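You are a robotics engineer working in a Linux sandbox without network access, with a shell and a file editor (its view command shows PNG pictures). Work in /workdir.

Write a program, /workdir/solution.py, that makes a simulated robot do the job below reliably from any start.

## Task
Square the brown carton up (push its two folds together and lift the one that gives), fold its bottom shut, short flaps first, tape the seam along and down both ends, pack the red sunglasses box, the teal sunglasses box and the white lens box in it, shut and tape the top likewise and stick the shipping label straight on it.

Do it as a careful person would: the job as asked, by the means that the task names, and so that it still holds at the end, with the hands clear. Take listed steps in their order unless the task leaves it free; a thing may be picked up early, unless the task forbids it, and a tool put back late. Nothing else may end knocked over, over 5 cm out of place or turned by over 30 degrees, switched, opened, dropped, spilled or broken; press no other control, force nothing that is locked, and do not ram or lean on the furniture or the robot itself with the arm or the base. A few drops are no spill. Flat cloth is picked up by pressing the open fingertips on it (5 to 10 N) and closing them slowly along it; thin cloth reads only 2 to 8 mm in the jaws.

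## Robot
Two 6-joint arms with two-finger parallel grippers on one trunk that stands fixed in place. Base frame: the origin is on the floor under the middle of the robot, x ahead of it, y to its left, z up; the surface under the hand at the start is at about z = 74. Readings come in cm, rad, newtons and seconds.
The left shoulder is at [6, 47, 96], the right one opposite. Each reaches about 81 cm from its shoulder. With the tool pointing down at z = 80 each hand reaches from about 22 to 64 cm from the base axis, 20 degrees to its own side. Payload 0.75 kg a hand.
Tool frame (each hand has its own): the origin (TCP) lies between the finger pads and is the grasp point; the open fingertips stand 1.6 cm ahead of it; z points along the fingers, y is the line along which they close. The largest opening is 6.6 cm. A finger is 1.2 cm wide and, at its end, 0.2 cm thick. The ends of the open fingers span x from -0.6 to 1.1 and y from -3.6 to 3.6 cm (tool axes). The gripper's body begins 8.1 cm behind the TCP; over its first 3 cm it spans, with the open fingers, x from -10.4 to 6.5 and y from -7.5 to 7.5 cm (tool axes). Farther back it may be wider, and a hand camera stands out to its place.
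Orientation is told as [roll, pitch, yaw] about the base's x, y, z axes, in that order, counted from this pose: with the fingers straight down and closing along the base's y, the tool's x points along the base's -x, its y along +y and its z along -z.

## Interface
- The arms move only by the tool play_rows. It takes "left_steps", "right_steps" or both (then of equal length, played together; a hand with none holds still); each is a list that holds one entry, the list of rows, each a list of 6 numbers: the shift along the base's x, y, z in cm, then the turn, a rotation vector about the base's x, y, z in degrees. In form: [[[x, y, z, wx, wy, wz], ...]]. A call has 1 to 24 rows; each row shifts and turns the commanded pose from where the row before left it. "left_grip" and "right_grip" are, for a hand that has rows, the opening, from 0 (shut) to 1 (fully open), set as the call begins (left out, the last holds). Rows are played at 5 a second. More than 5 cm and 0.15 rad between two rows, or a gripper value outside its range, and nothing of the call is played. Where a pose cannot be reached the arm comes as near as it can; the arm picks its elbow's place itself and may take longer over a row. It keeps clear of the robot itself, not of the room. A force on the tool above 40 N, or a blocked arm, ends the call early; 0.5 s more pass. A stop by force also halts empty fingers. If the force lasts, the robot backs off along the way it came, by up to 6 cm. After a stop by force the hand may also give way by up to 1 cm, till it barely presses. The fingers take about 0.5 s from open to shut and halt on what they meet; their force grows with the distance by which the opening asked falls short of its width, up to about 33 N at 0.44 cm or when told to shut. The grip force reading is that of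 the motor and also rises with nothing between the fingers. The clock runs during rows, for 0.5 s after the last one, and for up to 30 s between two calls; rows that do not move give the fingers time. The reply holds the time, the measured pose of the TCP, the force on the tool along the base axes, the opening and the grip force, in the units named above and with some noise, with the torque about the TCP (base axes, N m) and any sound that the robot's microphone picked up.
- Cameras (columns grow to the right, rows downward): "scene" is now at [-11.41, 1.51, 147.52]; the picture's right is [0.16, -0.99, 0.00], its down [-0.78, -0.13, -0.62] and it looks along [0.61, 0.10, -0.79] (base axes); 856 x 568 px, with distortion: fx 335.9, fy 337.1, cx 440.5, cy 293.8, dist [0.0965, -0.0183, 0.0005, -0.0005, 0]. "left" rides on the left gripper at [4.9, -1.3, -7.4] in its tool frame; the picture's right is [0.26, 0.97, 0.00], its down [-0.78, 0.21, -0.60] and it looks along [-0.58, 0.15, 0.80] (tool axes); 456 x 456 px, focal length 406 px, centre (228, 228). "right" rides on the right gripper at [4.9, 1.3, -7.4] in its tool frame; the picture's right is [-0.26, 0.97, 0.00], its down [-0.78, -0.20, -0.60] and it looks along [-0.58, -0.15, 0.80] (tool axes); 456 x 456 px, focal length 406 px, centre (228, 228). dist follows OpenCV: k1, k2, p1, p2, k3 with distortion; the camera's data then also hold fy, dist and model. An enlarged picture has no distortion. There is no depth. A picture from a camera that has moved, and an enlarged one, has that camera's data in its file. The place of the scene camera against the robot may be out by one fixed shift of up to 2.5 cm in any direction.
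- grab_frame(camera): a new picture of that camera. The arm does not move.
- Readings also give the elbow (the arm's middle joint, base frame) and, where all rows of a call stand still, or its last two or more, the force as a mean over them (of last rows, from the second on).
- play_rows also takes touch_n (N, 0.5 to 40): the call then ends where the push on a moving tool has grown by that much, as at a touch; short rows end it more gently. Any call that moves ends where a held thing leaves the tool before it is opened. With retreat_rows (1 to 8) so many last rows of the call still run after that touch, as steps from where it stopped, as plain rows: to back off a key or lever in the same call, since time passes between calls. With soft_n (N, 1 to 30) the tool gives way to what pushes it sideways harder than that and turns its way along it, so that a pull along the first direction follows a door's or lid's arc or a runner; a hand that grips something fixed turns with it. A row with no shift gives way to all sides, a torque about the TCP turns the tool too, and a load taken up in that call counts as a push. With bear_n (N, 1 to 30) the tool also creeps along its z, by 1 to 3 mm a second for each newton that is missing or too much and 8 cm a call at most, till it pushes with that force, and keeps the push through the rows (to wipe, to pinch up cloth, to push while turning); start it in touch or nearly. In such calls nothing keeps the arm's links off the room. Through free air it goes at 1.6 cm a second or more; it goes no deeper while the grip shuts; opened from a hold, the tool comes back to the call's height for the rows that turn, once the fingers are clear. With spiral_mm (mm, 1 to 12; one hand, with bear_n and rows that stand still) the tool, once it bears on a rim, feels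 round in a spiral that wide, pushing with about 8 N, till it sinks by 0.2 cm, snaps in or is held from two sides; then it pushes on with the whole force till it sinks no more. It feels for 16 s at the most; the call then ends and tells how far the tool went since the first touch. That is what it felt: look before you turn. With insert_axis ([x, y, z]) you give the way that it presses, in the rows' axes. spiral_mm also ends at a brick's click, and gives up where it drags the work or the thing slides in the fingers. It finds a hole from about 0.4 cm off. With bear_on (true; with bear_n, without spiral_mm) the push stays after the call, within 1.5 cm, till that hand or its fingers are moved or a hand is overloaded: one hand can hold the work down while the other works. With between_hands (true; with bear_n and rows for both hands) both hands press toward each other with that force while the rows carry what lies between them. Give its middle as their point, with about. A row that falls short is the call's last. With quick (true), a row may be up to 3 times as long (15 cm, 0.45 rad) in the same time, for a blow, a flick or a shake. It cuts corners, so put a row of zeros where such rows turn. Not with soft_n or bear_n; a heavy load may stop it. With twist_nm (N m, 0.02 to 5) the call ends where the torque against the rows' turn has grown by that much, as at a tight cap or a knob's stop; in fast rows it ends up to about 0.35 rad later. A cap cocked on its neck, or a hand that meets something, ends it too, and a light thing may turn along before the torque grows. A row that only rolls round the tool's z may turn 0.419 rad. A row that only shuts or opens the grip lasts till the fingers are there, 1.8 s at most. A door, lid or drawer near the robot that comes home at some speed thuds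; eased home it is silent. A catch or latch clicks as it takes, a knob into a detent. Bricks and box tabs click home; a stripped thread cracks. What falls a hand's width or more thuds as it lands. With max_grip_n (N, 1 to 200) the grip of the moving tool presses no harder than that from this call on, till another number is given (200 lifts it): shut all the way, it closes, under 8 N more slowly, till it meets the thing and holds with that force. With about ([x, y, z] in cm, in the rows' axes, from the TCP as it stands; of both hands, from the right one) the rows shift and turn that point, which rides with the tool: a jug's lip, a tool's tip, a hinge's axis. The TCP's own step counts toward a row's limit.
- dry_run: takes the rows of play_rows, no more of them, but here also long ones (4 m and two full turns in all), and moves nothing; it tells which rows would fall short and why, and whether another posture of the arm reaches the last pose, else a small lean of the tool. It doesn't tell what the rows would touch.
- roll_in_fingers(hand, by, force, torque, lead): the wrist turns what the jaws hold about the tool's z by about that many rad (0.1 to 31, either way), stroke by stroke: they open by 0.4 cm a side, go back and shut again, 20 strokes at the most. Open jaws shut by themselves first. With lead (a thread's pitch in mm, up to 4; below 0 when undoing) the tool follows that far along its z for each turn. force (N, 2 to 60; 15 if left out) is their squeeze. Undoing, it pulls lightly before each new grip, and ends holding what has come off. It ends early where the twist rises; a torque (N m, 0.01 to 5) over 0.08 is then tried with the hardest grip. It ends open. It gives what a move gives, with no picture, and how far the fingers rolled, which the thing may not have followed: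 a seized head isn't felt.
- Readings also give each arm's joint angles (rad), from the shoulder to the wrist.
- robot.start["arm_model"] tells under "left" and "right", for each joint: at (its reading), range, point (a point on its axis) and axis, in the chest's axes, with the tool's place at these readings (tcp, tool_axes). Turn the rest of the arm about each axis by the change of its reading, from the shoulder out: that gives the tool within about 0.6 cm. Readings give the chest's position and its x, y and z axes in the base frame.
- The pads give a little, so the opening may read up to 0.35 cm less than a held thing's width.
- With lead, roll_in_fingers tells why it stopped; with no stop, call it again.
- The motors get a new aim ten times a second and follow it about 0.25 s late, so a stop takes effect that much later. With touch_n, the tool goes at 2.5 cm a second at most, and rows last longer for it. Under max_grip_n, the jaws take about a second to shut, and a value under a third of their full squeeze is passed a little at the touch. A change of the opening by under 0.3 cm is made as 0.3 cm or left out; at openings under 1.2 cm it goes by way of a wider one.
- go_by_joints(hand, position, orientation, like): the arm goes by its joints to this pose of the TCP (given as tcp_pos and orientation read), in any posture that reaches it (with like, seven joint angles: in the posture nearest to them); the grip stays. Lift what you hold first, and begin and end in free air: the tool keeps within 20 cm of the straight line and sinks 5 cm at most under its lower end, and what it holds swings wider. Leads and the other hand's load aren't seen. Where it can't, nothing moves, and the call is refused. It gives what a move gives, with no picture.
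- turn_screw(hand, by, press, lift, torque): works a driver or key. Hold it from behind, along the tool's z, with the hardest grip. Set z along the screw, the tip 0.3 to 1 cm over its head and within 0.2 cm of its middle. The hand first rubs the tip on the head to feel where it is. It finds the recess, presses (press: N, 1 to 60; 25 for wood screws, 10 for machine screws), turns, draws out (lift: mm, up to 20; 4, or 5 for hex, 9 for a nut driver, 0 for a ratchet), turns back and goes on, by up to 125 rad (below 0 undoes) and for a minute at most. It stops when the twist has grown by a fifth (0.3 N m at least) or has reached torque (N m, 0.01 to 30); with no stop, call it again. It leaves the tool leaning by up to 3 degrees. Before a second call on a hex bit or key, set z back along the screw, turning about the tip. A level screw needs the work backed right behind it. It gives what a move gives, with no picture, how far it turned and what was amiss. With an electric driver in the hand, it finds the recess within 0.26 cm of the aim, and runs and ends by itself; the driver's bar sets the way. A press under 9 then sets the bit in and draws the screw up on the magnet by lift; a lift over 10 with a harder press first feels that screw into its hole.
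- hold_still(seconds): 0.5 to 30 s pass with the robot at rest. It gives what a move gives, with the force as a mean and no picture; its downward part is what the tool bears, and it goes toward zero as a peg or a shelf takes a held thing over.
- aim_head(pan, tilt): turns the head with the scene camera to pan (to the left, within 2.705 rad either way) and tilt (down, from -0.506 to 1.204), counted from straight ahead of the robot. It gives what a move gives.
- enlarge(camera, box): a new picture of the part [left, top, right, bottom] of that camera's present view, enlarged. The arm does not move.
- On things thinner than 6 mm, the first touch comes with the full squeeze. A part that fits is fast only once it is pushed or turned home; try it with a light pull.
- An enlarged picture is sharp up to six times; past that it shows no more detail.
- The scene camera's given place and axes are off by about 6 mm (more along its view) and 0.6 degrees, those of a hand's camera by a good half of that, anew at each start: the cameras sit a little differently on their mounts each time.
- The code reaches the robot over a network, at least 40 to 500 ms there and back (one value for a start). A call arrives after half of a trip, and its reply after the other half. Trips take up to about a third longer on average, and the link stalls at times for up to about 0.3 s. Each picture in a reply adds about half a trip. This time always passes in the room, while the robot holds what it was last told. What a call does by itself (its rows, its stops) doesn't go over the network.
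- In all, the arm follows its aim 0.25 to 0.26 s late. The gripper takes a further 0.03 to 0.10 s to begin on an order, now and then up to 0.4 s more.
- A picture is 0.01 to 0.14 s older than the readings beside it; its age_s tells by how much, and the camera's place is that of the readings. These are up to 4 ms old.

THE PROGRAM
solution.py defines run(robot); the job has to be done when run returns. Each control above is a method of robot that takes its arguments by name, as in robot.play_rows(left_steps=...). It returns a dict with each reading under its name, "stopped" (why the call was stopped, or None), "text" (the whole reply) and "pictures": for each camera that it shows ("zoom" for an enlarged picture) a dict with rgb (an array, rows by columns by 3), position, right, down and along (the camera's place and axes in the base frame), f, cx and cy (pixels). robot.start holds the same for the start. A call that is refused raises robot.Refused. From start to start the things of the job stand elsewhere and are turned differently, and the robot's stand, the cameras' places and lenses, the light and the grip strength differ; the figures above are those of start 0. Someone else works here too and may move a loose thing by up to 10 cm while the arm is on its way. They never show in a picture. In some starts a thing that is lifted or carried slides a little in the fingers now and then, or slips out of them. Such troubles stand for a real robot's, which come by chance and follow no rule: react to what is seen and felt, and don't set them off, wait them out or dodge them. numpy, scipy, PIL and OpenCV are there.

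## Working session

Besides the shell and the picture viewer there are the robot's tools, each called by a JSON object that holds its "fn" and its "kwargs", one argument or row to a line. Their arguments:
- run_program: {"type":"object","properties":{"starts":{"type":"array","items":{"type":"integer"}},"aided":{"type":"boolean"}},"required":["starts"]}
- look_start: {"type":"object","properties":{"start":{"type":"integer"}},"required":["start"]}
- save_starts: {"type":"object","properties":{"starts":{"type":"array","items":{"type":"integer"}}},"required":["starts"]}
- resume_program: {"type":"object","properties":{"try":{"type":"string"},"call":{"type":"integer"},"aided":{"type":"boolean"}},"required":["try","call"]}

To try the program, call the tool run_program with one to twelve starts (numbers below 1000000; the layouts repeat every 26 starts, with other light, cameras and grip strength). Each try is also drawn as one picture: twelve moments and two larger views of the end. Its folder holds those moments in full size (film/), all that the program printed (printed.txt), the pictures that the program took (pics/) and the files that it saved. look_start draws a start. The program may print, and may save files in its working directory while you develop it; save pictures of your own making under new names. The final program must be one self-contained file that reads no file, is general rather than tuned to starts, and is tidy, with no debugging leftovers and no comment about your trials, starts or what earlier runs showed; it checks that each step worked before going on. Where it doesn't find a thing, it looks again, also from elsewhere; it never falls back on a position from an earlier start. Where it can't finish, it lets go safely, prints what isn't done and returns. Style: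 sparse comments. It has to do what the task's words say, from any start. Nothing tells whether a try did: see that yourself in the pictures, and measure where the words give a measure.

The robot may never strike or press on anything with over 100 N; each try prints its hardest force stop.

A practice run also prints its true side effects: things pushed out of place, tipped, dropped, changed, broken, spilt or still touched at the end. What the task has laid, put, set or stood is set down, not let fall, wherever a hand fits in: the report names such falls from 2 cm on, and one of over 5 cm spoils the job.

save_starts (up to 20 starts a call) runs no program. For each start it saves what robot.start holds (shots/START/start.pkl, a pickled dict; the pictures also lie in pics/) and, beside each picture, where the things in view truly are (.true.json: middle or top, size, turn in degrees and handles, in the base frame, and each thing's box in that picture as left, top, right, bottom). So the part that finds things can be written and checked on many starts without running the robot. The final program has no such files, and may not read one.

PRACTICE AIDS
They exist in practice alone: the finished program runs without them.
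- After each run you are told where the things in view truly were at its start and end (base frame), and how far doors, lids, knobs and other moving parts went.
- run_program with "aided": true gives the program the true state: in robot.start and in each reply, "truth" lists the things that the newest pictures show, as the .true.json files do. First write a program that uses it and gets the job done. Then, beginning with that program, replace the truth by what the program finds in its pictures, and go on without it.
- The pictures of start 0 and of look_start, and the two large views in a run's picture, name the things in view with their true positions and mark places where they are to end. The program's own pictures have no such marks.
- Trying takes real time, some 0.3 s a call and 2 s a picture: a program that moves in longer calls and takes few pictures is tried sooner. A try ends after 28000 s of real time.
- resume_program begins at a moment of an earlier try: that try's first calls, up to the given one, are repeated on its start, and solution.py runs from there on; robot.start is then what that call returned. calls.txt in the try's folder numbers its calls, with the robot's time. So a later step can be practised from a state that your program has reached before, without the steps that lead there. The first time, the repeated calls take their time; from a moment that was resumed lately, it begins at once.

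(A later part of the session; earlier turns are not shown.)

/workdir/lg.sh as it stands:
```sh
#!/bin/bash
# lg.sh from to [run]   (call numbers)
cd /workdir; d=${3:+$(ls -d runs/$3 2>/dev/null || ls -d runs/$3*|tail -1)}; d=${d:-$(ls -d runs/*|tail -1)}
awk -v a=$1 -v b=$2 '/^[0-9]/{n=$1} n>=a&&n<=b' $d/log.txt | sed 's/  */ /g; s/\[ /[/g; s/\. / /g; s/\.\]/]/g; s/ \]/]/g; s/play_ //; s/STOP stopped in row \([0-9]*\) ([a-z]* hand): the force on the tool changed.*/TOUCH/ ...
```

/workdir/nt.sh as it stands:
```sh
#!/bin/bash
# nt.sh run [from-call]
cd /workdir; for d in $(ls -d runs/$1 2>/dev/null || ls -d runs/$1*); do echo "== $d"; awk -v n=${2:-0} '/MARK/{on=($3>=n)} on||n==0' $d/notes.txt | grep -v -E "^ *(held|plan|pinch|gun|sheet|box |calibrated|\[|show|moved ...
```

```bash
cd /workdir; cat src/50_job.py
```

```text
# ---------------------------------------------------------------- the job

REST = {"left": (vec(27, 52, 108), DOWN), "right": (vec(27, -52, 108), DOWN)}


def slope(R, way):
    """How far the shut fingers' face toward way overhangs (above 0) or slopes back, for each cm of height."""
    edges = np.array([(x, y, -1) for x in (0.16, -0.4) for y in (-0.45, 0.45)]) @ R.T
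    return (edges @ way / np.maximum(edges[:, 2], 0.05)).max()


def leading(R, way):
    """The height of the shut fingertips' foremost corner over their lowest."""
    corners = np.array(list(product((-0.55, 0.55), (-0.125, 0.125), [0]))) @ R.T
    return corners[np.argmax(corners @ way), 2] - corners[:, 2].min()


def footprint(carton):
    return block(level(carton.middle, TABLE), carton.axes, (28.5, 21.5, 20))


def arc(pose_at, start, end, step=12.0):
    return [pose_at(t) for t in np.linspace(start, end, int(abs(end - start) / step) + 2)[1:]]


class Job:
    def __init__(self, robot):
        self.rig = Rig(robot)
        self.eye = Eye(self.rig)
        self.near, self.edge, self.leaflet = 17.0, 40.0, (-20.0, 90.0)
        self.carton, self.packing_place, self.label, self.label_hold, self.gun_place, self.taped = None, None, None, None, None, 0
        self.items, self.parked, self.lowered, self.packed, self.source = {}, set(), set(), set(), {}
        self.done, self.undone, self.cramped, self.seen, self.bare = [], [], False, [], np.zeros(2)

    # ------------------------------------------------------------ moving about

    def around(self, *without):
        """All that the arms have to keep clear of: the stand, the leaflet, the wall with its shelf, and the things."""
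        found = [*STAND, block((self.near + 58.5, self.leaflet[0], TABLE + 8), turn(EY, 20), (21, self.leaflet[1], 34))]
        found += [block((self.near + x + 20, 0, z), np.eye(3), (40, 300, h)) for x, z, h in ((62, 100, 120), (39, 150, 34))]
        for name, item in self.items.items():
            if name not in without:
                found += item.blocks()
        return found + ([] if "carton" in without or self.carton is None else self.carton.blocks())

    def plan(self, side, options, blocks, gap=0.0, others=None):
        best = choose(side, options, blocks, gap, others)
        if best is None or best[0] < 0:
            raise NoPlan("the %s arm finds no way to work there" % side)
        note("plan", side, round(best[0], 2))
        return best[1] if len(best) == 2 else best[1:]

    def station(self, height):
        """Where the carton stands to be shut and taped."""
        return Carton(vec(max(PLACE[0], self.near + 11), PLACE[1], height), heading(SEAM))

    def packing_places(self):
        """Where the left hand reaches into the carton, the best first."""
        for far, ahead, yaw in ((55.5, 0, -60), (57.5, 0, -45), (57.5, 0, -80), (55.5, 4, -60), (57.5, 4, -45), (59.5, 0, -45), (59.5, 0, -60), (59.5, 4, -45)):
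            x = max(33, self.near + 11) + ahead
            yield Carton(vec(x, 47 - np.sqrt(far ** 2 - (x - 6) ** 2), ON_BOTTOM), heading(yaw))

    def enter(self, side, path, gap=None):
        self.rig.travel(side, path, self.around(), gap)

    def approach(self, paths, gap):
        """Brings the hands to the start of their paths, and makes sure that the carton is still where it was."""
        for side, path in paths.items():
            self.enter(side, path, gap)
        if self.eye.carton_moved(self.carton):
            raise Trouble("the carton has been moved")

    def expect(self, kind, angle):
        self.carton.flaps.update({flap: max(t, angle) for flap, t in self.carton.flaps.items() if flap[0] == kind})

    def pinch(self, poses):
        """Shuts the fingers on flaps while the hands go to these poses."""
        rig = self.rig
        rig.move(poses, speed=4, gaps=dict.fromkeys(poses, 0), max_grip_n=200)
        rig.move(poses)
        note("pinch", [rig.gap(side) for side in poses])
        self.eye.show("pinched")
        if min(rig.gap(side) for side in poses) < 0.1:
            raise Trouble("the fingers have missed a flap")

    def rest(self, *sides):
        for side in sides or SIDES:
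            self.enter(side, [REST[side]])

    def peek(self, side, target, toward=EZ, far=32):
        """The view of a hand's camera onto a point, from about this direction."""
        k = 1 if side == "left" else -1
        lens, sight = vec(4.9, -1.3 * k, -7.4), tool(vec(-0.58, 0.15 * k, 0.8), EY)
        options = []
        for (yaw, tilt), roll in product([(0, 0), *product(range(0, 360, 60), (0.2, 0.5))], range(0, 360, 45)):
            R = tool(-toward - tilt * heading(yaw), heading(roll))
            options.append((3 * tilt, [(target - far * R[:, 2] - R @ sight.T @ lens, R @ sight.T)]))
        self.enter(side, self.plan(side, options, self.around(), OPEN), OPEN)
        return self.eye.hand(side)

    def views(self, side, last):
        """The scene camera's view, and then others from a hand: where things were last seen, and over its half of the table."""
        yield self.eye.scene()
        for p in [*last] + [vec(self.near + x, self.edge - y, TABLE) for x, y in product((14, 34), (14, 36) if side == "left" else (92, 70))]:
            with suppress(NoWay):
                yield self.peek(side, p, far=40)

    def find(self, side, what, finder, last=()):
        for view in self.views(side, last):
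            found = finder(view)
            if found:
                return found
        raise Trouble("%s isn't to be seen" % what)

    def find_gun(self):
        """Adds views until they show clearly how the gun lies."""
        matches, last, gun = [], [], None
        for view in self.views("right", last):
            score, seen = self.eye.gun(view, self.carton, matches, last)
            last[:] = [seen.centre] if seen else last
            gun = seen if score > GUN_SURE / 4 else gun
            if score * max(1, 0.8 * len(matches)) > GUN_SURE:
                break
        if gun is None:
            raise Trouble("the tape gun isn't to be seen")
        self.items["gun"] = gun

    def find_label(self):
        self.label = self.find("left", "the label", self.eye.label_on_feeder)
        self.items["feeder"] = Item(self.label.at(1.4, 0, 0), self.label.yaw, FEEDER)

    def find_boxes(self, names=tuple(BOXES)):
        K, missing = self.carton, set(names)
        avoid = [self.items[name].block(1.5) for name in ("gun", "feeder")] + [block(K.middle, K.axes, (24, 17, 11))] * (not K.lies)

        def finder(view):
            found = self.eye.boxes(view, sorted(missing), avoid, K)
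            self.items.update(found)
            missing.difference_update(found)
            return not missing

        self.find("left", "a box", finder, (self.items[name].centre for name in BOXES if name in missing and name in self.items))

    # ------------------------------------------------------------ the boxes

    def reach_down(self, side, pose, height):
        """Lowers the open hand onto a thing; if it meets something on the way it goes back up."""
        rig = self.rig
        rig.move({side: shifted(pose, height * EZ)}, speed=6)
        rig.settle(side, pose[0] + height * EZ)
        rig.touch(side, (pose[0][2] + 0.5 - rig.pose(side)[0][2]) * EZ, 9)
        note("reach", rig.pose(side)[0] - pose[0])
        return rig.pose(side)[0][2] < pose[0][2] + 1.1

    def take(self, name, side, grasp):
        """Takes a box and lifts it. If a finger lands on its top, the hand tries a little to either side."""
        rig, item = self.rig, self.items[name]
        self.enter(side, [item.held(grasp, lift) for lift in (7, 0)], OPEN)
        for dodge in (0, 0.6, -0.6, 1.2, -1.2):
            pose = shifted(item.held(grasp), dodge * level(item.held(grasp)[1][:, 1], 0))
            down = self.reach_down(side, pose, 4.5 if dodge else 5.5)
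            if dodge == 0 and self.eye.box_moved(name, item):
                break
            if down:
                rig.grip(side, 0, max_grip_n=10)
                rig.grip(side, 0)
                note("gap", name, rig.gap(side))
                if 3.3 < rig.gap(side) < item.size[1] + 1.4:
                    rig.load[side], self.source[side] = self.items.pop(name).balls(grasp), pose
                    rig.nudge(side, 8 * EZ, speed=10)
                    return
                rig.grip(side, OPEN)
                break
            rig.nudge(side, 3 * EZ, speed=6)
        rig.nudge(side, 8 * EZ, speed=6)
        raise Trouble("the %s box isn't where it was" % name)

    def set_down(self, side, pose):
        """Lowers what the hand holds until it is borne, and lets go."""
        rig = self.rig
        rig.move({side: shifted(pose, 1.8 * EZ)}, speed=5)
        rig.touch(side, (pose[0][2] - 1.5 - rig.pose(side)[0][2]) * EZ)
        note("set down", rig.pose(side)[0] - pose[0])
        rig.grip(side, OPEN)
        rig.load[side] = NO_LOAD

    def handy(self, name, item, room=1.2, place=None):
        """Whether the left hand could take a box from there with the carton standing ready for it."""
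        blocks = self.around(name, "carton") + (place or self.packing_place).blocks()
        return any(merit("left", [item.held(grasp, 7), item.held(grasp)], blocks, OPEN, floor=room) > room
                   for grasp in (tip(-0.2 * EZ, leaning(flip, lean)) for flip in (0, 180) for lean in ((40, 30) if name == "white" else (0,))))

    def hidden(self, item, place):
        """Whether the carton, standing open at this place, would hide a box from the scene camera."""
        ray = item.centre + np.linspace(0, 0.3, 16)[:, None] * (self.eye.frame["position"] - item.centre)
        return min(distance(ray, b).min() for b in place.blocks()) < 2.5

    def give_way(self, name, keep_clear):
        """Chooses another place for packing that suits a box which can't be moved, and tells whether there is one."""
        for room, place in product((1.2, 0.6, None), self.other_places(keep_clear)):
            if room is None or self.handy(name, self.items[name], room, place):
                self.packing_place = place
                return True
        return False

    def other_places(self, keep_clear):
        """The places for packing, besides the chosen one, where none of these boxes lies."""
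        now = self.packing_place
        return [place for place in self.packing_places() if norm(place.middle - now.middle) + abs(place.yaw - now.yaw) > 0.5
                and all(distance(self.items[name].outline(), footprint(place)).min() > -0.7 for name in keep_clear)]

    def spare_places(self, name, zones, reach):
        """Free places on the table for a box, the best first."""
        item, found = self.items[name], []
        others = [b for n, i in self.items.items() if n != name for b in i.blocks()] + self.carton.blocks()
        for x, y, yaw in product(np.arange(self.near + 2, 60, 1.5), np.arange(self.edge - 2.5, -6, -1.5), range(0, 180, 15)):
            spot = Item((x, y), yaw, item.size)
            rim, far = spot.outline(), norm(spot.centre[:2] - SHOULDER["left"][:2])
            if far < reach and rim[:, 0].min() > max(self.near, 22) and rim[:, 1].max() < self.edge and all(distance(rim, b).min() > 0 for b in zones):
                room = min(distance(rim, b).min() for b in others)
                found += [(max(0, far - 50) / 6 - min(room, 3.5) - rim[:, 1].min() / 8 + rim[:, 0].max() / 30, spot)] * int(room > 1.6)
        return sorted(found, key=lambda s: s[0])

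    def draw_near(self, name):
        """Drags a box that no hand can take toward the left arm, under two fingertips."""
        item, blocks, rig, plans = self.items[name], self.around(name), self.rig, []
        top, nearer = item.at(0, 0, item.size[2] / 2), azimuth(SHOULDER["left"] - item.centre)
        for side, aside, far in product(SIDES, range(-90, 91, 30), (10, 6)):
            way = far * heading(nearer + aside)
            swept = np.vstack([item.outline() + t * way for t in (0.3, 0.65, 1)])
            room = min(3, swept[:, 0].min() - self.near, self.edge - swept[:, 1].max(), *(distance(swept, b).min() for b in blocks))
            options = [(lean / 80, [tip(p, leaning(azimuth(top - SHOULDER[side]), lean, roll)) for p in (top + 6 * EZ, top, top + way)])
                       for lean, roll in product((15, 30, 45, 60), (0, 180))]
            options = [(cost + 2 * (roomiest(side, [shifted(p, -3 * EZ) for p in path])[0] < 3), path) for cost, path in options]
            suits, path = choose(side, options, blocks, 2.5)
            suits = min(suits, roomiest(side, [shifted(p, -3 * EZ) for p in path])[0] / 10)
            plans += [(room / 2 + min(suits, 1) + far * cos(aside) / 5, side, path)] * int(min(room, suits) > 0)
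        if not plans:
            raise NoPlan("no hand gets at the %s box" % name)
        _, side, path = max(plans, key=lambda p: p[0])
        note("draw", name, side, path[1][0], path[2][0])
        self.enter(side, path, 2.5)
        rig.move({side: shifted(path[1], 2 * EZ)}, speed=8)
        rig.settle(side, path[1][0] + 2 * EZ)
        rig.touch(side, -4 * EZ)
        rig.move({side: [shifted(rig.pose(side), t * (path[2][0] - path[1][0]) - 1.2 * EZ) for t in (0, 1)]}, speed=4)
        rig.nudge(side, 8 * EZ)
        self.rest(side)

    def park(self, name, zones):
        """Moves a box out of the zones, to where the left hand can take it from above once the carton stands ready.

        Failing that it goes nearer to that hand, or else to where it suits another place for packing."""
        item, blocks, rig = self.items[name], self.around(name), self.rig
        holds = []
        for side, (cost, grasp) in product(SIDES, item.grasps(skew=True)):
            m = merit(side, [item.held(grasp, 7), item.held(grasp)], blocks, OPEN, floor=0)
            holds += [(cost - min(m, 1.2) + 0.5 * (side == "right"), side, grasp)] * int(m > 0)
        if not holds:
            return self.draw_near(name)
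        holds.sort(key=lambda h: h[0])
        best, nearer = None, min(66, norm(item.centre[:2] - SHOULDER["left"][:2]) - 5)
        for place in [self.packing_place, None, *self.other_places(self.parked & set(self.items) - {name})]:
            spots = self.spare_places(name, zones + [footprint(place)], 57) if place else self.spare_places(name, [], nearer) * int(nearer > 45)
            for cost, spot in spots[::1 + min(2, len(spots) // 100)]:
                cost += 2.5 if place and self.hidden(spot, place) else 0
                if best is not None and cost + holds[0][0] > best[0] or place and not self.handy(name, spot, 1.2, place):
                    continue
                for (more, side, grasp), half in product(holds[:10] + holds[10::6], (0, 180)):
                    goal = Item(spot.centre, spot.yaw + half, item.size)
                    total = cost + more + abs(wrap(goal.yaw - item.yaw)) / 300
                    if (best is None or total < best[0]) and merit(side, [goal.held(grasp, 7), goal.held(grasp)], blocks, OPEN, floor=0.5) > 0.5:
< truncated lines 275-460 >
..."left": late}, speed=5)
        rig.move({"right": arc(lifting, 60, 86)}, speed=5)
        self.eye.show("opened")
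        rig.wait(10)
        rig.move({"right": arc(lifting, 86, 24)}, speed=8)
        rig.move({"right": [shifted(lifting(14), 5 * a + EZ), shifted(lifting(14), 6 * a + 10 * EZ)]}, speed=8)
        self.carton = Carton.lying(K.foot, K.yaw, 24)
        self.done.append("open")

    def stand_up(self, goals):
        """Takes the lying carton by its upper flap and stands it on end at one of the goals. A thin tube is first raised against the left fingers."""
        K, rig = self.carton, self.rig
        a, n, out, thin = K.a, K.up, 5.8, K.corner < 65
        foot = K.foot + thin * min(0.0, (rig.tip("left") - K.foot) @ a + 12.5) * a
        high = TABLE + (30.5 if thin else 26.5)
        crowded = [2 * any(distance(item.outline(), b).min() < 1 for item in self.items.values() for b in goal.blocks()) for goal in goals]
        options = []
        for goal, dip, aside, k, along in product(goals, range(12, 70, 8), range(-15, 61, 15), (1, -1), (-5,) if thin else (0, 4, 8)):
            flat = tool(turn(EZ, aside) @ -n, k * EZ)

            def held(t, dip, rise=0.0):
                crease = Carton.lying(foot, K.yaw, t).on_flap("long", 1, 0, 0, along) + (rise - 0.2) * EZ
                return crease + out * (cos(dip) * n + sin(dip) * EZ), turn(a, -dip) @ flat

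            grip, R = K.on_flap("long", 1, 0, out, along) - 0.2 * EZ, turn(a, -dip) @ flat
            grip[2] = max(grip[2], TABLE + 1.2 - 1.6 * R[2, 2] + 3.6 * abs(R[2, 1]) + 0.55 * abs(R[2, 0]))
            stood = goal.on_flap("long", 1, 0, out, along), goal.axes @ K.axes.T @ flat
            raising = [held(36, (dip + 16) / 2), held(50, 16), held(65, 12, 0.5), held(84, 12, 1)] if thin else [held(K.corner, dip)]
            lifted = shifted(raising[-1], 5 * EZ + 8 * thin * a)
            drift = 0.3 * (stood[0] - lifted[0])
            swung = level(lifted[0] + drift - thin * (drift @ a) * a, high), turn(a, -50) @ flat
            path = [(grip + 4.6 * n + 7 * EZ, R), (grip + 4.6 * n, R), (grip, R), held(K.corner, dip), *raising,
                    lifted, swung, (level(stood[0], high), stood[1]), shifted(stood, 2.5 * EZ), stood]
            body = clearance(arm_balls("right", *path[1], OPEN)[6:], K.blocks())
            cost = dip / 16 + abs(aside) / 120 + along / 15 + goals.index(goal) / 4 + 2 * max(0, 0.6 - body) + crowded[goals.index(goal)]
            options.append((cost, path, goal))
        path, goal = self.plan("right", options, self.around("carton"), OPEN)
        self.approach({"right": path}, OPEN)
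        rig.move({"right": path[1]}, speed=7)
        rig.settle("right", path[1][0])
        lag = rig.aim["right"][0] - path[1][0]
        rig.move({"right": shifted(path[2], lag)}, speed=5)
        self.eye.show("before pinch")
        self.pinch({"right": shifted(path[3], lag)})
        if thin:
            rig.move({"right": path[4:-5]}, speed=6)
            rig.wait(3)
            self.eye.show("raised")
            rig.move({"left": [shifted(rig.aim["left"], 1.5 * EZ - a), shifted(rig.aim["left"], 10 * EZ - 8 * a)], "right": path[-5]})
            self.rest("left")
        rig.move({"right": path[-5:-2]}, speed=10, turning=25)
        self.eye.show("hanging")
        rig.move({"right": path[-2]}, speed=6)
        rig.touch("right", -4.5 * EZ)
        self.eye.show("standing")
        rig.grip("right", 3.0)
        rig.move({"right": backed(rig.aim["right"], 7)})
        self.carton = goal

    # ------------------------------------------------------------ the flaps

    def ends(self, kind, K=None):
        """Which of two opposite flaps falls to which hand."""
        K = K or self.carton
        k = max((-1, 1), key=lambda k: K.hinge(kind, k)[0][1] - 0.3 * K.hinge(kind, k)[0][0])
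        return {"left": (kind, k), "right": (kind, -k)}

    def pair(self, options, blocks, gap):
        """Paths for both hands that keep clear of each other; options gives those of one hand."""
        plans = []
        for first, second in (SIDES, SIDES[::-1]):
            one = choose(first, options(first), blocks, gap)
            two = choose(second, options(second), blocks, gap, [arm_balls(first, *pose, gap) for pose in one[1]])
            plans.append((min(one[0], two[0]), {first: one[1:], second: two[1:]}))
            if plans[-1][0] > 0.8:
                break
        room, plan = max(plans, key=lambda p: p[0])
        note("pair", round(room, 2))
        if room < -0.3:
            raise NoPlan("the arms find no way to work together there")
        return plan

    def square(self, goal):
        """Takes the open tube by its short flaps, bends its corners past square if it is still thin, and sets it down square."""
        K, rig, flaps = self.carton, self.rig, self.ends("short")
        yaw, over, error = K.yaw + wrap(goal.yaw - K.yaw, 180), K.corner < 72, np.clip(K.corner - 90, -12, 12)
        error *= not over and abs(error) > 4

        def stage(t, corner, lift):
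            middle = level(K.middle + t * (goal.middle - K.middle), K.middle[2] + lift)
            return Carton(middle, heading(K.yaw + t * (yaw - K.yaw)), EZ, corner)

        high = 5 if norm(level(goal.middle - K.middle, 0)) + abs(yaw - K.yaw) / 5 > 3 or over else 1.5
        stages = [stage(0, K.corner, 0), stage(0, K.corner, high)]
        if over:
            stages += [stage(0, c, high) for c in np.linspace(K.corner, 134, 6)[1:]] + [stage(0.2, 110, high)]
        stages += [stage(t, 90 - error, high) for t in (0.5, 1)] + [stage(1, 90 - error, 0)]

        def options(side):
            for lean, aside, q in product((0, 8, 16), range(-40, 41, 10), (1, -1)):
                path = []
                for C in stages:
                    _, u, half = C.hinge(*flaps[side])
                    R = tool(sin(lean) * u - cos(lean) * EZ + np.tan(np.radians(aside)) * unit(half), q * (cos(lean) * u + sin(lean) * EZ))
                    path.append((C.on_flap(*flaps[side], -lean, 6.9) + 0.18 * u, R))
                astride = tip(K.on_flap(*flaps[side], K.flaps[flaps[side]], 5.3) + 0.4 * K.hinge(*flaps[side])[1], path[0][1])
                yield lean / 16 + abs(aside) / 60, [shifted(astride, 6 * EZ), astride] + path + [backed(path[-1], 5.5)]

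        plan = self.pair(options, self.around("carton"), 4.0)
        paths = {s: plan[s][0] for s in SIDES}
        self.approach(paths, 5.0)
        rig.move({s: paths[s][1] for s in SIDES}, speed=5)
        for s in SIDES:
            rig.settle(s, paths[s][1][0])
        self.pinch({s: shifted(paths[s][2], rig.aim[s][0] - paths[s][1][0]) for s in SIDES})
        if over:
            rig.move({s: paths[s][3:9] for s in SIDES}, speed=8, turning=25)
            rig.wait(10)
            self.eye.show("over")
        rig.move({s: paths[s][9 if over else 3:-2] for s in SIDES}, speed=8, turning=25)
        self.eye.show("carried")
        rig.move({s: paths[s][-2] for s in SIDES}, speed=4)
        self.eye.show("down")
        rig.move({s: rig.aim[s] for s in SIDES}, gaps=dict.fromkeys(SIDES, 4.5))
        rig.move({s: paths[s][-1] for s in SIDES})
        self.carton = stage(1, 90, 0)

    def fold(self):
        """Folds the short flaps against each other with the outer fingers' pads, so that the carton stays put."""
        K, rig, flaps, end, gap = self.carton, self.rig, self.ends("short"), 80, 5.0
        blocks = self.around("carton") + [K.flap(*f, t) for f, t in K.flaps.items() if f[0] == "long"]

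        def options(side):
            flap = flaps[side]
            _, u, half = K.hinge(*flap)
            for lean, aside, q in product((10, 20, 30), range(-50, 51, 10), (1, -1)):
                R = tool(-EZ + np.tan(np.radians(lean)) * u + np.tan(np.radians(aside)) * unit(half), q * u)

                def pose(t, gap=gap, back=0.0, R=R, q=q):
                    return tip(K.on_flap(*flap, t, 6.3) - back * u + gap / 2 * q * R[:, 1], R)

                ready = pose(K.flaps[flap], OPEN, 2.2)
                yield abs(aside) / 100 + abs(lean - 20) / 30, [shifted(ready, 5.5 * EZ), ready, pose(45), pose(end)], pose

        plan = self.pair(options, blocks, gap)
        pose, start = {s: plan[s][1] for s in SIDES}, {s: K.flaps[flaps[s]] for s in SIDES}
        self.approach({s: plan[s][0] for s in SIDES}, OPEN)
        rig.move({s: plan[s][0][1] for s in SIDES}, speed=6)
        rig.move({s: shifted(pose[s](start[s], back=0.3), 0.4 * EZ) for s in SIDES}, speed=3, gaps=dict.fromkeys(SIDES, gap))
        rig.move({s: [pose[s](t) for t in np.linspace(start[s], end, 10)[1:]] for s in SIDES}, speed=3)
        rig.wait(5)
        rig.move({s: [pose[s](60), pose[s](35, back=1), shifted(pose[s](10, back=1), 4 * EZ)] for s in SIDES}, speed=6)
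        self.expect("short", 48)

    def tuck(self, end):
        """Bends both short flaps far into the carton, so that they stay nearly shut."""
        K, rig, flaps = self.carton, self.rig, self.ends("short")
        blocks = self.around("carton") + [K.flap(*f, t) for f, t in K.flaps.items() if f[0] == "long"]

        def options(side):
            flap = flaps[side]
            _, u, half = K.hinge(*flap)
            for lean, aside, roll in product((10, 17, 24), range(-20, 21, 10), range(0, 360, 15)):
                R = tool(-EZ + np.tan(np.radians(lean)) * u + np.tan(np.radians(aside)) * unit(half), half) @ turn(EZ, roll)
                for along in (-2, 0, 2):
                    path = [tip(K.on_flap(*flap, t, 5.6, along), R) for t in (K.flaps[flap], 75, 95, 115, end)]
                    yield abs(aside) / 60 + abs(lean - 17) / 30 + abs(along) / 5, [shifted(path[0], 4 * EZ - u)] + path

        plan = self.pair(options, blocks, 0.0)
        paths = {s: plan[s][0] for s in SIDES}
        self.approach(paths, 0)
        rig.move({s: paths[s][1:] for s in SIDES}, speed=4)
        self.eye.show("tucked")
        for s in SIDES:
            rig.settle(s, paths[s][-1][0])
        rig.wait(12)
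        self.eye.show("held")
        rig.move({s: paths[s][-2::-1] + [backed(paths[s][0], 4)] for s in SIDES}, speed=7)
        self.expect("short", 76)
        self.done.append("tuck")

    def pinches(self, side, m):
        """Ways to pinch a long flap near the end that falls to this hand, and to bend it in and back."""
        K = self.carton
        k, u = self.ends("short")[side][1], K.hinge("long", m)[1]
        blocks = [K.flap("long", -m, K.flaps["long", -m]), block(K.middle, K.axes, (24, 17, 9))]
        for aside, along, q in product(range(20, 71, 10), (7, 9), (1, -1)):
            path, room = [], 1.5
            for t in np.maximum((0, 14, 28, 40, 56, 72, 56, 40), K.flaps["long", m]):
                normal = cos(t) * u - sin(t) * EZ
                z = -cos(aside) * (sin(t) * u + cos(t) * EZ) - sin(aside) * k * K.a
                path.append((K.on_flap("long", m, t, 6.6, k * (along + sin(aside))) + 0.18 * normal, tool(z, q * normal)))
                room = min(room, clearance(arm_balls(side, *path[-1], 1.0), blocks))
            if room > 0:
                yield abs(aside - 45) / 50 - room, [backed(path[0], 7)] + path + [backed(path[-1], 7)], room

    def wedges(self, m):
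        """Ways to put the open fingers between the short flaps, clear of the long flap that is to be bent."""
        K = self.carton
        for (lean, across), aside in product(((15, 1.8), (22, 2.5), (30, 3.6)), (-10, 0, 10)):
            R = tool(sin(lean) * m * K.b - cos(lean) * EZ + sin(aside) * K.a, K.a)
            down = tip(K.top + across * m * K.b - 3.3 * EZ, R if R[:, 0] @ K.b * m < 0 else R @ turn(EZ, 180))
            yield abs(aside) / 15 + abs(lean - 24) / 20, [shifted(down, 14 * EZ - 2 * m * K.b), shifted(down, 8 * EZ - 0.3 * m * K.b), down]

    def bend_long(self, which, wedged):
        """Bends one of the long flaps in. The first would jam on the short flaps if the other hand did not wedge them down."""
        rig, fixed, plans = self.rig, self.around("carton"), []
        for (side, other), m in product((SIDES, SIDES[::-1]), which):
            room, wedge, away = 2.0, None, [arm_balls(other, *REST[other])]
            if wedged:
                room, wedge = choose(other, self.wedges(m), fixed, OPEN)
                away = [np.vstack([arm_balls(other, *pose, OPEN) for pose in wedge])] * 5 + away
            pinch = choose(side, self.pinches(side, m), fixed, 3.0, away)
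            if pinch:
                note(side, m, round(room, 2), round(pinch[0], 2), pinch[2])
                plans.append((min(room, pinch[0]) + min(pinch[2], 1), side, other, m, wedge, pinch[1]))
        if not plans or max(p[0] for p in plans) < 0:
            raise NoWay("no hand can take a long flap")
        _, side, other, m, wedge, pinch = max(plans, key=lambda p: p[0])
        self.enter(other, wedge or [REST[other]], OPEN)
        self.approach({side: pinch}, 5.0)
        rig.move({side: pinch[1]}, speed=5)
        rig.settle(side, pinch[1][0])
        self.pinch({side: rig.aim[side]})
        if wedged:
            rig.move({other: wedge[1:]}, speed=5)
            rig.settle(other, wedge[2][0])
        rig.move({side: [shifted(pose, -0.4 * EZ) for pose in pinch[2:5]]}, speed=4, turning=15)
        self.eye.show("started")
        if wedged:
            rig.move({other: wedge[1::-1]}, speed=8)
            self.rest(other)
        rig.move({side: [shifted(pose, -0.4 * EZ) for pose in pinch[5:7]]}, speed=4, turning=15)
        rig.wait(10)
        self.carton.flaps["long", m] = 39.0
        self.expect("short", 85)
        rig.move({side: pinch[7:9]}, speed=5, turning=20)
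        rig.grip(side, 2.5)
        rig.move({side: pinch[9]})

    def press_long(self):
        """Presses both long flaps shut for a while, after which one hand can hold them."""
        K, rig, flaps = self.carton, self.rig, self.ends("long")
        near = -np.sign(K.a[0]) * K.a * np.clip(K.hinge(*flaps["left"])[0][0] - 43, 0, 4)

        def options(side):
            flap = flaps[side]
            _, u, half = K.hinge(*flap)
            for lean, aside, roll in product((10, 20, 30, 40), range(-40, 41, 20), range(0, 360, 30)):
                R = tool(-EZ + np.tan(np.radians(lean)) * u + np.tan(np.radians(aside)) * unit(half), half) @ turn(EZ, roll)
                path = [tip(K.on_flap(*flap, t, 6.2) + near, R) for t in (min(30, K.flaps[flap]), 55, 72, 90)]
                yield abs(aside) / 80 + abs(lean - 30) / 30, [shifted(path[0], 6 * EZ - u)] + path

        plan = self.pair(options, self.around("carton"), 0.0)
        paths = {s: plan[s][0] for s in SIDES}
        self.approach(paths, 0)
        rig.move({s: paths[s][1:-1] + [shifted(paths[s][-1], -1.5 * EZ)] for s in SIDES}, speed=4)
        self.eye.show("pressed")
        rig.wait(12)
        rig.move({s: paths[s][-2::-1] for s in SIDES}, speed=7)
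        K.flaps.update({flap: 53.0 for flap in flaps.values()})
        self.done.append("press")
```

```bash
cd /workdir; W=170 ./nt.sh 113_start94 | tail -60
```

```text
== runs/113_start94
@80 LOOK 84 lies [40.7 -25.7 -90.1 2 0 0 0 0] | truth None None {}
 table left [44.41 8.8 74.76]
 table right [32.19 -63.27 74.19]
@106 LOOK 109 lies [40.4 -26.3 -89.9 2 0 0 0 0] | truth None None {}
 park teal left [30.75 21.75 76.1] 0 (array([33 , -1.49, 79.46]), -59.99999999999999)
 gap teal 5.29
@138 LOOK 141 lies [40.4 -26.3 -89.9 2 0 0 0 0] | truth None None {}
 park red left [50.25 21.75 76.1] 0 (array([33 , -1.49, 79.46]), -59.99999999999999)
 gap red 5.29
@167 LOOK 170 lies [40.7 -26.4 -90.5 2 0 0 0 0] | truth None None {}
 park white right [42.75 11.25 76] 270 (array([33 , -1.49, 79.46]), -59.99999999999999)
 gap white 5.51
@197 LOOK 200 lies [40.4 -26.3 -90.1 2 0 0 0 0] | truth None None {}
 pair 0.83
@224 LOOK 230 lies [45.2 -20.7 -80.9 2 0 0 0 0] | truth None None {}
@239 LOOK 242 lies [45.1 -20.8 -80.6 2 0 0 0 0] | truth None None {}
 TROUBLE 255 stopped in row 11 (left hand): the force on the tool passed its limit at 40 N (the readings are from after the stop); the commanded pose is now the measured 
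@266 LOOK 270 lies [55.3 22 -96 2 0 0 0 0] | truth None None {}
 TROUBLE 277 the carton has been moved
@283 LOOK 287 lies [62 21.1 -86.5 2 0 0 0 0] | truth None None {}
 TROUBLE 295 no table beside the carton
@305 LOOK 309 lies [62.1 20.9 -87.2 2 0 0 0 0] | truth None None {}
 TROUBLE 317 no table beside the carton
@327 LOOK 331 lies [62 21 -86.9 2 0 0 0 0] | truth None None {}
 TROUBLE 339 no table beside the carton
@349 LOOK 353 lies [62.2 20.9 -86.5 2 0 0 0 0] | truth None None {}
 TROUBLE 361 no table beside the carton
@371 LOOK 375 lies [62.1 20.9 -87.6 2 0 0 0 0] | truth None None {}
 TROUBLE 383 no table beside the carton
```

```bash
cd /workdir; sed -n 275,462p src/50_job.py
```

```text
                        best = total, side, grasp, goal
            if best:
                break
        else:
            raise NoPlan("no room for the %s box" % name)
        _, side, grasp, goal = best
        note("park", name, side, goal.centre, goal.yaw, place and (place.middle, place.yaw))
        self.take(name, side, grasp)
        self.enter(side, [goal.held(grasp, 7), goal.held(grasp)])
        self.set_down(side, goal.held(grasp))
        rig.nudge(side, 8 * EZ)
        self.items[name] = goal
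        if place:
            self.parked.add(name)
            self.packing_place = place
        self.rest(side)

    def pack(self, name, lane):
        """Lays a long box beside a long wall (lane 1 or -1) at the left end, or the short one (lane 0) at the right end.

        The hand only fits the middle of the carton, so the long boxes go in tilted."""
        K, rig, item = self.carton, self.rig, self.items[name]
        a = K.a * (1 if K.a[1] < 0 else -1)
        way, side = (-a, lane * np.cross(EZ, a)) if lane else (a, np.cross(EZ, a))
        tilt, half = 21 * abs(lane), item.size / 2
        floor = level(K.middle, TABLE + 2 * K.BOARD + half[2] * cos(tilt) + half[1] * sin(tilt)) + 10.9 * sin(tilt) * side
        far, low = K.LONG - half[0], 1.5 if lane else 5.5
        stations = [(2 if lane else 0, 20.5), (far - 2, low), (far + 0.5, low), (far + 0.5, 0)]
        inner = K.blocks() + [block(level(K.middle - 4 * a, TABLE), K.axes, (16, 17, 10))] * (lane == 0)
        options = []
        for (cost, grasp), flip in product(item.grasps(), (0, 180)):
            A = turn(np.cross(side, EZ), tilt) @ turn(EZ, azimuth(a) + flip)
            inside = [(floor + d * way + z * EZ + A @ grasp[0], A @ grasp[1]) for d, z in stations]
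            room = min(clearance(arm_balls("left", *pose, OPEN), inner) for pose in between([shifted(pose, -0.5 * way) for pose in inside]))
            if room > -0.8 and merit("left", [item.held(grasp, 7), item.held(grasp)], self.around(name), OPEN, floor=0.3) > 0.3:
                options.append((cost / 2 - 3 * min(room, 0.8), inside, grasp))
        path, grasp = self.plan("left", options, self.around(name, "carton"), OPEN)
        self.take(name, "left", grasp)
        self.enter("left", path)
        self.lowered.add(name)
        rig.move({"left": path[1]}, speed=6)
        rig.settle("left", path[1][0])
        rig.nudge("left", 2.5 * way, speed=3)
        self.eye.show("inside")
        for dodge in (0, 1.2, -2.4):
            if dodge:
                rig.nudge("left", 2 * EZ + dodge * side)
            down = path[3][0][2] - 1.5 - rig.pose("left")[0][2]
            rig.touch("left", down * EZ + 0.8 * way)
            note("set down", (rig.pose("left")[0] - path[3][0]) @ np.c_[way, side, EZ])
            if rig.pose("left")[0][2] < path[3][0][2] + 1.3:
                break
        rig.grip("left", OPEN)
        rig.load["left"] = NO_LOAD
        rig.move({"left": [shifted(rig.aim["left"], 6 * EZ), shifted(path[0], 1 * EZ)]}, speed=8)

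    # ------------------------------------------------------------ the flat carton

    def flat_spot(self):
        """The nearest place for the flat carton from which it can be opened and taken up."""
        K, fixed, spots = self.carton, self.around("carton", *BOXES), []
        hands = np.array([(x, y, 1) for x in (-31, -27, -23, 23, 26, 28) for y in (-5.5, -2.5, 0.5)])
        for dx, dy, twist in product(range(-8, 17, 2), range(-4, 17, 2), range(-10, 36, 5)):
            way = [Item(K.middle + t * vec(dx, dy, 0), K.yaw + t * twist, FLAT) for t in (0.5, 1)]
            goal, moved = way[1], np.hypot(dx, dy) + abs(twist) / 4
            swept, grasps = np.vstack([w.outline() for w in way]), goal.centre + hands @ goal.axes.T
            room, elbowroom = (min(distance(points, b).min() for b in fixed) for points in (swept, grasps))
            lacks = vec(np.interp(goal.yaw, [-105, -65], [49.5, 40]) - goal.centre[0], norm(level(goal.at(-20.5, -2.5, 0) - SHOULDER["left"], 0)) - 69,
                        1 - elbowroom, (abs(goal.yaw + 82) - 25) / 4)
            cost = np.maximum(lacks, 0).sum() * 3
            if moved:
                cost += 1.5 + moved / 8 + np.clip(lacks + 2, 0, 2).sum() / 2 + 3 * max(0, 2 - room) + 6 * (room < 0.5)
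            spots.append((cost, moved > 0, goal))
        return min(spots, key=lambda s: s[0])[1:]

    def work_zone(self):
        W = self.station(TABLE)
        return block(W.middle + EY, W.axes, (31, 27, 20))

    def make_room(self, goal):
        """Moves one box that lies in the way or out of reach, and tells whether there was one."""
        K = self.carton
        zones = [goal.block(2), block(goal.at(-27, -2.5, 0), goal.axes, (14, 15, 20)), self.work_zone()]
        if norm(level(goal.centre - K.middle, 0)) > 1:
            zones.append(Item((K.middle + goal.centre) / 2, (K.yaw + goal.yaw) / 2, FLAT).block(2))
        for name in sorted(BOXES, key=lambda n: -self.items[n].centre[1]):
            item = self.items[name]
            now, later = (min(distance(item.outline(), b).min() for b in these) < -0.7 for these in (zones, [footprint(self.packing_place)]))
            if now or later or name not in self.parked and (self.hidden(item, self.packing_place) or not self.handy(name, item, 0.6)):
                try:
                    self.park(name, zones)
                    return True
                except NoPlan:
                    if now or later and not self.give_way(name, [name]):
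                        raise

    def shift_flat(self, goal):
        """Drags the flat carton along the table under the open fingertips of both hands."""
        K, rig = self.carton, self.rig
        flat, Q = Item(K.middle, K.yaw, FLAT), turn(EZ, goal.yaw - K.yaw)

        def options(side):
            for y, yaw, lean, roll in product((0, -8), range(-60, 61, 30), (0, 15, 30, 45), (0, 180)):
                R = leaning(azimuth(K.middle - SHOULDER[side]) + yaw, lean, roll)
                start, end = (place.at(-16.5 if side == "left" else 10, y, 0.4) for place in (flat, goal))
                yield lean / 50 + abs(yaw) / 300 - y / 16, [tip(start + 7 * EZ, R), tip(start, R), tip(end, Q @ R), tip(end + 7 * EZ, Q @ R)]

        plan = self.pair(options, self.around("carton"), 6.0)
        paths = {s: plan[s][0] for s in SIDES}
        self.approach(paths, 6.0)
        rig.move({s: shifted(paths[s][1], 1.5 * EZ) for s in SIDES}, speed=8)
        for s in SIDES:
            rig.touch(s, -4 * EZ)
        lag = {s: rig.pose(s)[0] - paths[s][1][0] - 1.4 * EZ for s in SIDES}
        rig.move({s: shifted(paths[s][2], lag[s]) for s in SIDES}, speed=5, turning=12)
        rig.move({s: shifted(rig.aim[s], level(paths[s][2][0] + lag[s] - rig.pose(s)[0], 0)) for s in SIDES}, speed=3)
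        rig.move({s: shifted(rig.aim[s], 7 * EZ) for s in SIDES})

    def open_up(self):
        """Pushes the folds together and lifts the right one. The height of that push has to be right within millimetres."""
        K, rig = self.carton, self.rig
        a, foot = K.a, K.foot + 2.5 * K.up
        stop, start, crease = foot - 13.2 * a, foot + 31.4 * a, foot + 12 * a + 0.4 * EZ
        upright = Carton.lying(K.foot - a, K.yaw, 84).blocks()
        options = []
        for yaw, lean, roll in product(range(-60, 61, 20), (18, 25, 32, 39, 46), range(0, 360, 15)):
            R = leaning(K.yaw + yaw, lean, roll)
            cost = 6 * max(0, abs(slope(R, a) + 0.15) - 0.08) + 8 * max(0, leading(R, a) - 0.22) + abs(yaw) / 200
            for more in (0, 10, 20):
                late = tip(stop, turn(K.up, -more) @ R)
                if cost < 2.5 and clearance(arm_balls("left", *late), upright) > -0.3:
                    options.append((cost + more / 60, [tip(stop + 8 * EZ, R), tip(stop, R), late]))
                    break
        left = self.plan("left", options, self.around("carton"))

        def lifting(t):
            R = leaning(K.yaw + 180, np.interp(t, [15, 50, 80], [23, 45, 52]))
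            return tip(crease + np.interp(t, [10, 45], [14.3, 15.3]) * (cos(t) * a + sin(t) * EZ), R)

        R = lifting(0)[1]
        self.approach({"right": [tip(start + 9 * EZ, R), tip(start, R), lifting(50), lifting(85)], "left": left}, 0)
        rig.move({"left": shifted(left[1], 2 * EZ), "right": tip(start + 2.5 * EZ, R)}, speed=8)
        ground = [rig.touch(side, -5 * EZ) for side in SIDES]
        if any(p is None or abs(p[2] - TABLE) > 2 for p in ground):
            raise Trouble("no table beside the carton")
        self.eye.calibrate(*SIDES)
        if K.corner > 24:
            return rig.nudge("right", 6 * a + 10 * EZ, speed=8)
        floor, lift, heights = rig.tip("right")[2], 0.1, [0.33, 0.43, 0.25, 0.38]

        def lag():
            return (rig.pose("right")[0] - rig.aim["right"][0]) @ a

        def span():
            return norm(rig.tip("right") - rig.tip("left"))

        def gaping():
            return self.eye.carton(Carton.lying(K.foot, K.yaw, 25)).corner > 20

        for _ in range(14):
            ready = tip(level(start, floor + lift), R)
            rig.move({"right": [tip(level(start, floor - 0.8), R), ready]}, speed=2)
            rig.nudge("right", -6.3 * a, speed=3)
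            for _ in range(2):
                if K.corner <= 7 and lag() < 1.0 and rig.tip("right")[2] < floor + 0.5:
                    rig.nudge("right", -a, speed=3)
            pushed, above, blocked = rig.aim["right"], rig.tip("right")[2] - floor, lag() > 1.0
            note("push", round(above, 2), round(lag(), 2))
            if K.corner > 7 or blocked and -0.12 < above - heights[0] < 0.17:
                flat = span()
                rig.move({"right": [shifted(pushed, 4 * EZ), lifting(25), lifting(35)]}, speed=3)
                note("lift", round(lag(), 2), round(flat, 1), round(span() - flat, 2), rig.force("right"))
                if span() < flat - 0.7 and lag() > 0.25 or (K.corner > 7 or span() < flat - 0.7) and gaping():
                    break
                rig.move({"right": [shifted(lifting(25), 3 * a), shifted(ready, 3 * EZ)]}, speed=5)
                heights.append(heights.pop(0))
            elif not blocked:
                rig.move({"right": [shifted(pushed, 2 * EZ), shifted(ready, 2 * EZ)]}, speed=5)
            lift += np.clip(heights[0] - above, -0.6, 0.35)
            rig.move({"right": ready}, speed=3)
        else:
            return rig.move({side: shifted(rig.aim[side], 8 * EZ) for side in SIDES})
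        crease = crease + ((rig.tip("left") - crease) @ a + 24.2) * a
        late = shifted(left[2], rig.aim["left"][0] - left[1][0] + 0.4 * a)
        rig.move({"right": lifting(48)}, speed=5)
        rig.move({"right": lifting(60), "left": late}, speed=5)
        rig.move({"right": arc(lifting, 60, 86)}, speed=5)
        self.eye.show("opened")
```

```bash
cd /workdir; W=200 ./lg.sh 224 270 113_start94; ls runs/113_start94/pics | awk -F_ '$1>=225 && $1<=272' | tr '\n' ' '
```

```text
224 L d[0.1 -0.1 7] tip[36.1 -11.7 79.2] F[1 -4 -1] g6.0 R d[-0 0 7] tip[47.5 -36.6 79.2] F[0 -0 -2] g6.0 
MARK prepare
225 go_by {hand: left} L d[0 0 0] tip[27.8 51.6 105.8] F[3 0 0] g6.0 
226 L d[0 0 0] tip[27.7 51.6 105.8] F[3 0 1] g6.0 
227 R d[-21 -15.6 25.5] tip[27.8 -51.9 106.4] F[3 -1 2] g6.0 
228 go_by {hand: right} R d[0 0 0] tip[27 -51.9 106.1] F[3 0 2] g6.0 
229 enlar {camera: scene} 
230 enlar {camera: scene} 
231 grab_ {camera: scene} 
232 enlar {camera: scene} 
233 grab_ {camera: scene} 
234 enlar {camera: scene} 
235 grab_ {camera: scene} 
236 enlar {camera: scene} 
237 enlar {camera: scene} 
238 enlar {camera: scene} 
239 enlar {camera: scene} 
MARK stand
240 L d[0 0 0] tip[27.5 51.5 105.8] F[1 -0 -0] g6.0 
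241 R d[0 0 0] tip[26.7 -51.8 106] F[2 0 1] g6.0 
242 enlar {camera: scene} 
243 {right_grip: 0.0} R d[0 -0 -0] tip[26.7 -51.9 106] F[1 1 -1] g0.1 
244 R d[21 -1 -23.4] tip[47 -51.9 82.7] F[-3 1 1] g0.1 
245 {left_grip: 0.0} L d[0 0 -0] tip[27.5 51.5 105.8] F[1 -1 -1] g0.0 
246 L d[14 -57 -24] tip[42.2 -5.5 81.7] F[-1 3 2] g0.0 
247 L d[-2 -2 -1.2] tip[40.2 -7.5 80.6] F[-1 4 2] g0.0 
248 enlar {camera: scene} 
249 L d[-0 0.1 -6] tip[40.2 -7.5 74.7] F[-1 3 2] g0.0 R d[0 0 -6.5] tip[47.4 -52.1 76.6] F[-1 -0 2] g0.1 
250 {touch_n: 7} L d[-0 0.1 -5.6] tip[40.2 -7.6 73.8] F[4 -4 4] g0.0 TOUCH
251 {touch_n: 12} L d[-0 0.1 -5.8] tip[40.3 -7.9 73.8] F[1 -2 4] g0.0 TOUCH
252 {touch_n: 7} R d[0 0 -5.6] tip[47.6 -52.3 74.5] F[0 -0 5] g0.1 TOUCH
253 {touch_n: 12} R d[0 0 -4.5] tip[47.6 -52.3 74.5] F[-0 -1 6] g0.0 TOUCH
254 R d[0 -0 0.1] tip[47.5 -52.2 74.5] F[1 -1 -1] g0.0 
255 R d[-1 6.2 -0] tip[46.7 -48.6 74.5] F[-2 1 -0] g0.0 STOP stopped in row 11 (left hand): the force on the tool passed its limit at 40 N (the readings are from after the stop)
256 {left_grip: 0.45} L d[0 -0 0] tip[41.5 -7.3 74.7] F[-3 5 8] g2.7 
257 {right_grip: 0.45} R d[0 -0 0] tip[46.7 -50 74.5] F[0 -10 2] g2.9 
258 L d[0 -0 2.5] tip[41.3 -6.7 74.7] F[2 -1 -2] g2.9 
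259 L d[0 -0 2.5] tip[41.3 -6.6 76.8] F[2 -1 -4] g3.0 
260 L d[-3.9 56.1 29.1] tip[37.5 49.2 108.2] F[4 -1 2] g3.0 
261 L d[-9.2 1.8 -1.2] tip[27.7 50.8 107.5] F[3 0 2] g3.0 
262 go_by {hand: left} L d[0 0 0] tip[27.6 51.4 106] F[2 0 1] g3.0 
263 R d[-0 -0 2.5] tip[46.6 -48.5 75.9] F[2 -0 -2] g3.0 
264 R d[-0 -0 2.5] tip[46.4 -48.5 78.3] F[-0 -0 -2] g3.0 
265 R d[-20.2 -2.6 27.1] tip[27.6 -52 106.8] F[3 0 1] g3.0 
266 go_by {hand: right} R d[0 0 0] tip[26.8 -51.8 106.2] F[2 0 2] g3.0 
MARK stand
267 L d[0 0 0] tip[27.5 51.5 105.8] F[1 0 1] g3.0 
268 R d[0 0 0] tip[26.7 -51.9 106.1] F[2 -0 2] g3.0 
269 enlar {camera: scene} 
270 enlar {camera: scene} 
233_zoom.json 233_zoom.png 234_scene.json 234_scene.png 235_zoom.json 235_zoom.png 236_scene.json 236_scene.png 237_zoom.json 237_zoom.png 238_scene.json 238_scene.png 239_zoom.json 239_zoom.png 240_zoom.json 240_zoom.png 241_zoom.json 241_zoom.png 242_zoom.json 242_zoom.png 244_left.json 244_left.png 249_zoom.json 249_zoom.png 264_zoom.json 264_zoom.png 265_zoom.json 265_zoom.png 266_scene.json 266_scene.png 267_zoom.json 267_zoom.png 268_scene.json 268_scene.png 269_zoom.json 269_zoom.png 270_scene.json 270_scene.png 271_zoom.json 271_zoom.png 272_zoom.json 272_zoom.png 
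```

```bash
cd /workdir; ls runs/113_start94 runs/113_start94/film; grep -n "255" runs/113_start94/calls.txt | head; cat tmp/pp.py; cat runs/113_start94/printed.txt | tail -20
```

```text
runs/113_start94:
calls.txt
film
film.png
log.txt
mark_0.pkl
mark_106.pkl
mark_138.pkl
mark_167.pkl
mark_197.pkl
mark_224.pkl
mark_239.pkl
mark_266.pkl
mark_283.pkl
mark_305.pkl
mark_327.pkl
mark_349.pkl
mark_371.pkl
mark_80.pkl
notes.txt
pics
printed.txt
solution.py

runs/113_start94/film:
00_0s.png
01_41s.png
02_101s.png
03_171s.png
04_217s.png
05_287s.png
06_364s.png
07_398s.png
08_448s.png
09_533s.png
10_657s.png
11_803s.png
125:125 255.3 s play_rows
255:255 495.0 s play_rows
"""pp.py cols width run:call ... (crop factor in env C)"""
import sys,glob,os,re,cv2,numpy as np
cols,W=int(sys.argv[1]),int(sys.argv[2]); C=float(os.environ.get('C',1)); ims=[]
for a in sys.argv[3:]:
    run,call=a.split(':'); run=run if '_' in run else run[:3]+'_start'+run[4:]
    d=sorted(glob.glob('/workdir/runs/%s'%run))[-1]
    hand=call[0] in 'lr' and {'l':'left','r':'right'}[call[0]]; call=int(call.lstrip('lr'))
    z=sorted(glob.glob(d+'/pics/*%s.png'%(hand or 'zoom')),key=lambda f:int(os.path.basename(f).split('_')[0]))
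    calls=[int(l.split()[0]) for l in open(d+'/log.txt') if re.match(r"\d+ grab_ \{'camera': '%s"%hand if hand else r'\d+ enlar',l)]
    m=dict(zip(calls[::-1],z[::-1])); c=min((c for c in m if c>=call),default=max(m)); im=cv2.imread(m[c]); h,w=im.shape[:2]
    im=im[int(h*(1-C)/2):int(h*(1+C)/2),int(w*(1-C)/2):int(w*(1+C)/2)]; H=W*2//3; s=min(W/im.shape[1],H/im.shape[0]); im=cv2.resize(im,None,fx=s,fy=s,interpolation=cv2.INTER_AREA)
    o=np.zeros((H,W,3),np.uint8); o[:im.shape[0],:im.shape[1]]=im[:H,:W]; cv2.putText(o,'%s:%d'%(run[2:3]+run[9:],c),(3,14),0,0.5,(0,255,255)); ims.append(o)
ims+=[0*ims[0]]*(-len(ims)%cols); cv2.imwrite('/workdir/tmp/m.png',np.vstack([np.hstack(ims[i:i+cols]) for i in range(0,len(ims),cols)]))
stand: stopped in row 11 (left hand): the force on the tool passed its limit at 40 N (the readings are from after the stop); the commanded pose is now the measured one
stand: the carton has been moved
stand: no table beside the carton
stand: no table beside the carton
stand: no table beside the carton
stand: no table beside the carton
stand: no table beside the carton
UNDONE ['square the carton up (no table beside the carton)', 'fold the bottom shut', 'tape the bottom', 'put the tape gun back', 'turn the carton over', 'pack the boxes', 'fold the top shut', 'tape the top', 'stick the label on'] cpu 64
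```

```bash
cd /workdir; python3 tmp/pp.py 2 640 113.94:242 113.94:248 113.94:269 113.94:270; grep -A3 "^25[0-7] " runs/113_start94/log.txt | cut -c1-400 | head -30
```

```text
250 play_ {'touch_n': 7} L d[-0.   0.1 -5.6] tip[40.2 -7.6 73.8] F[ 4. -4.  4.] g0.0 STOP stopped in row 5 (left hand): the force on the tool changed by as much as was asked; the commanded pose now lies on the row's line, as far along as the tool got 
251 play_ {'touch_n': 12} L d[-0.   0.1 -5.8] tip[40.3 -7.9 73.8] F[ 1. -2.  4.] g0.0 STOP stopped in row 6 (left hand): the force on the tool changed by as much as was asked; the commanded pose now lies on the row's line, as far along as the tool got 
252 play_ {'touch_n': 7} R d[ 0.   0.  -5.6] tip[ 47.6 -52.3  74.5] F[ 0. -0.  5.] g0.1 STOP stopped in row 10 (right hand): the force on the tool changed by as much as was asked; the commanded pose now lies on the row's line, as far along as the tool got 
253 play_ {'touch_n': 12} R d[ 0.   0.  -4.5] tip[ 47.6 -52.3  74.5] F[-0. -1.  6.] g0.0 STOP stopped in row 5 (right hand): the force on the tool changed by as much as was asked; the commanded pose now lies on the row's line, as far along as the tool got 
254 play_  R d[ 0.  -0.   0.1] tip[ 47.5 -52.2  74.5] F[ 1. -1. -1.] g0.0 
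255 play_  R d[-1.   6.2 -0. ] tip[ 46.7 -48.6  74.5] F[-2.  1. -0.] g0.0 STOP stopped in row 11 (left hand): the force on the tool passed its limit at 40 N (the readings are from after the stop); the commanded pose is now the measured one 
256 play_ {'left_grip': 0.45} L d[ 0. -0.  0.] tip[41.5 -7.3 74.7] F[-3.  5.  8.] g2.7 
257 play_ {'right_grip': 0.45} R d[ 0. -0.  0.] tip[ 46.7 -50.   74.5] F[  0. -10.   2.] g2.9 
258 play_  L d[ 0.  -0.   2.5] tip[41.3 -6.7 74.7] F[ 2. -1. -2.] g2.9 
259 play_  L d[ 0.  -0.   2.5] tip[41.3 -6.6 76.8] F[ 2. -1. -4.] g3.0 
260 play_  L d[-3.9 56.1 29.1] tip[ 37.5  49.2 108.2] F[ 4. -1.  2.] g3.0 
```

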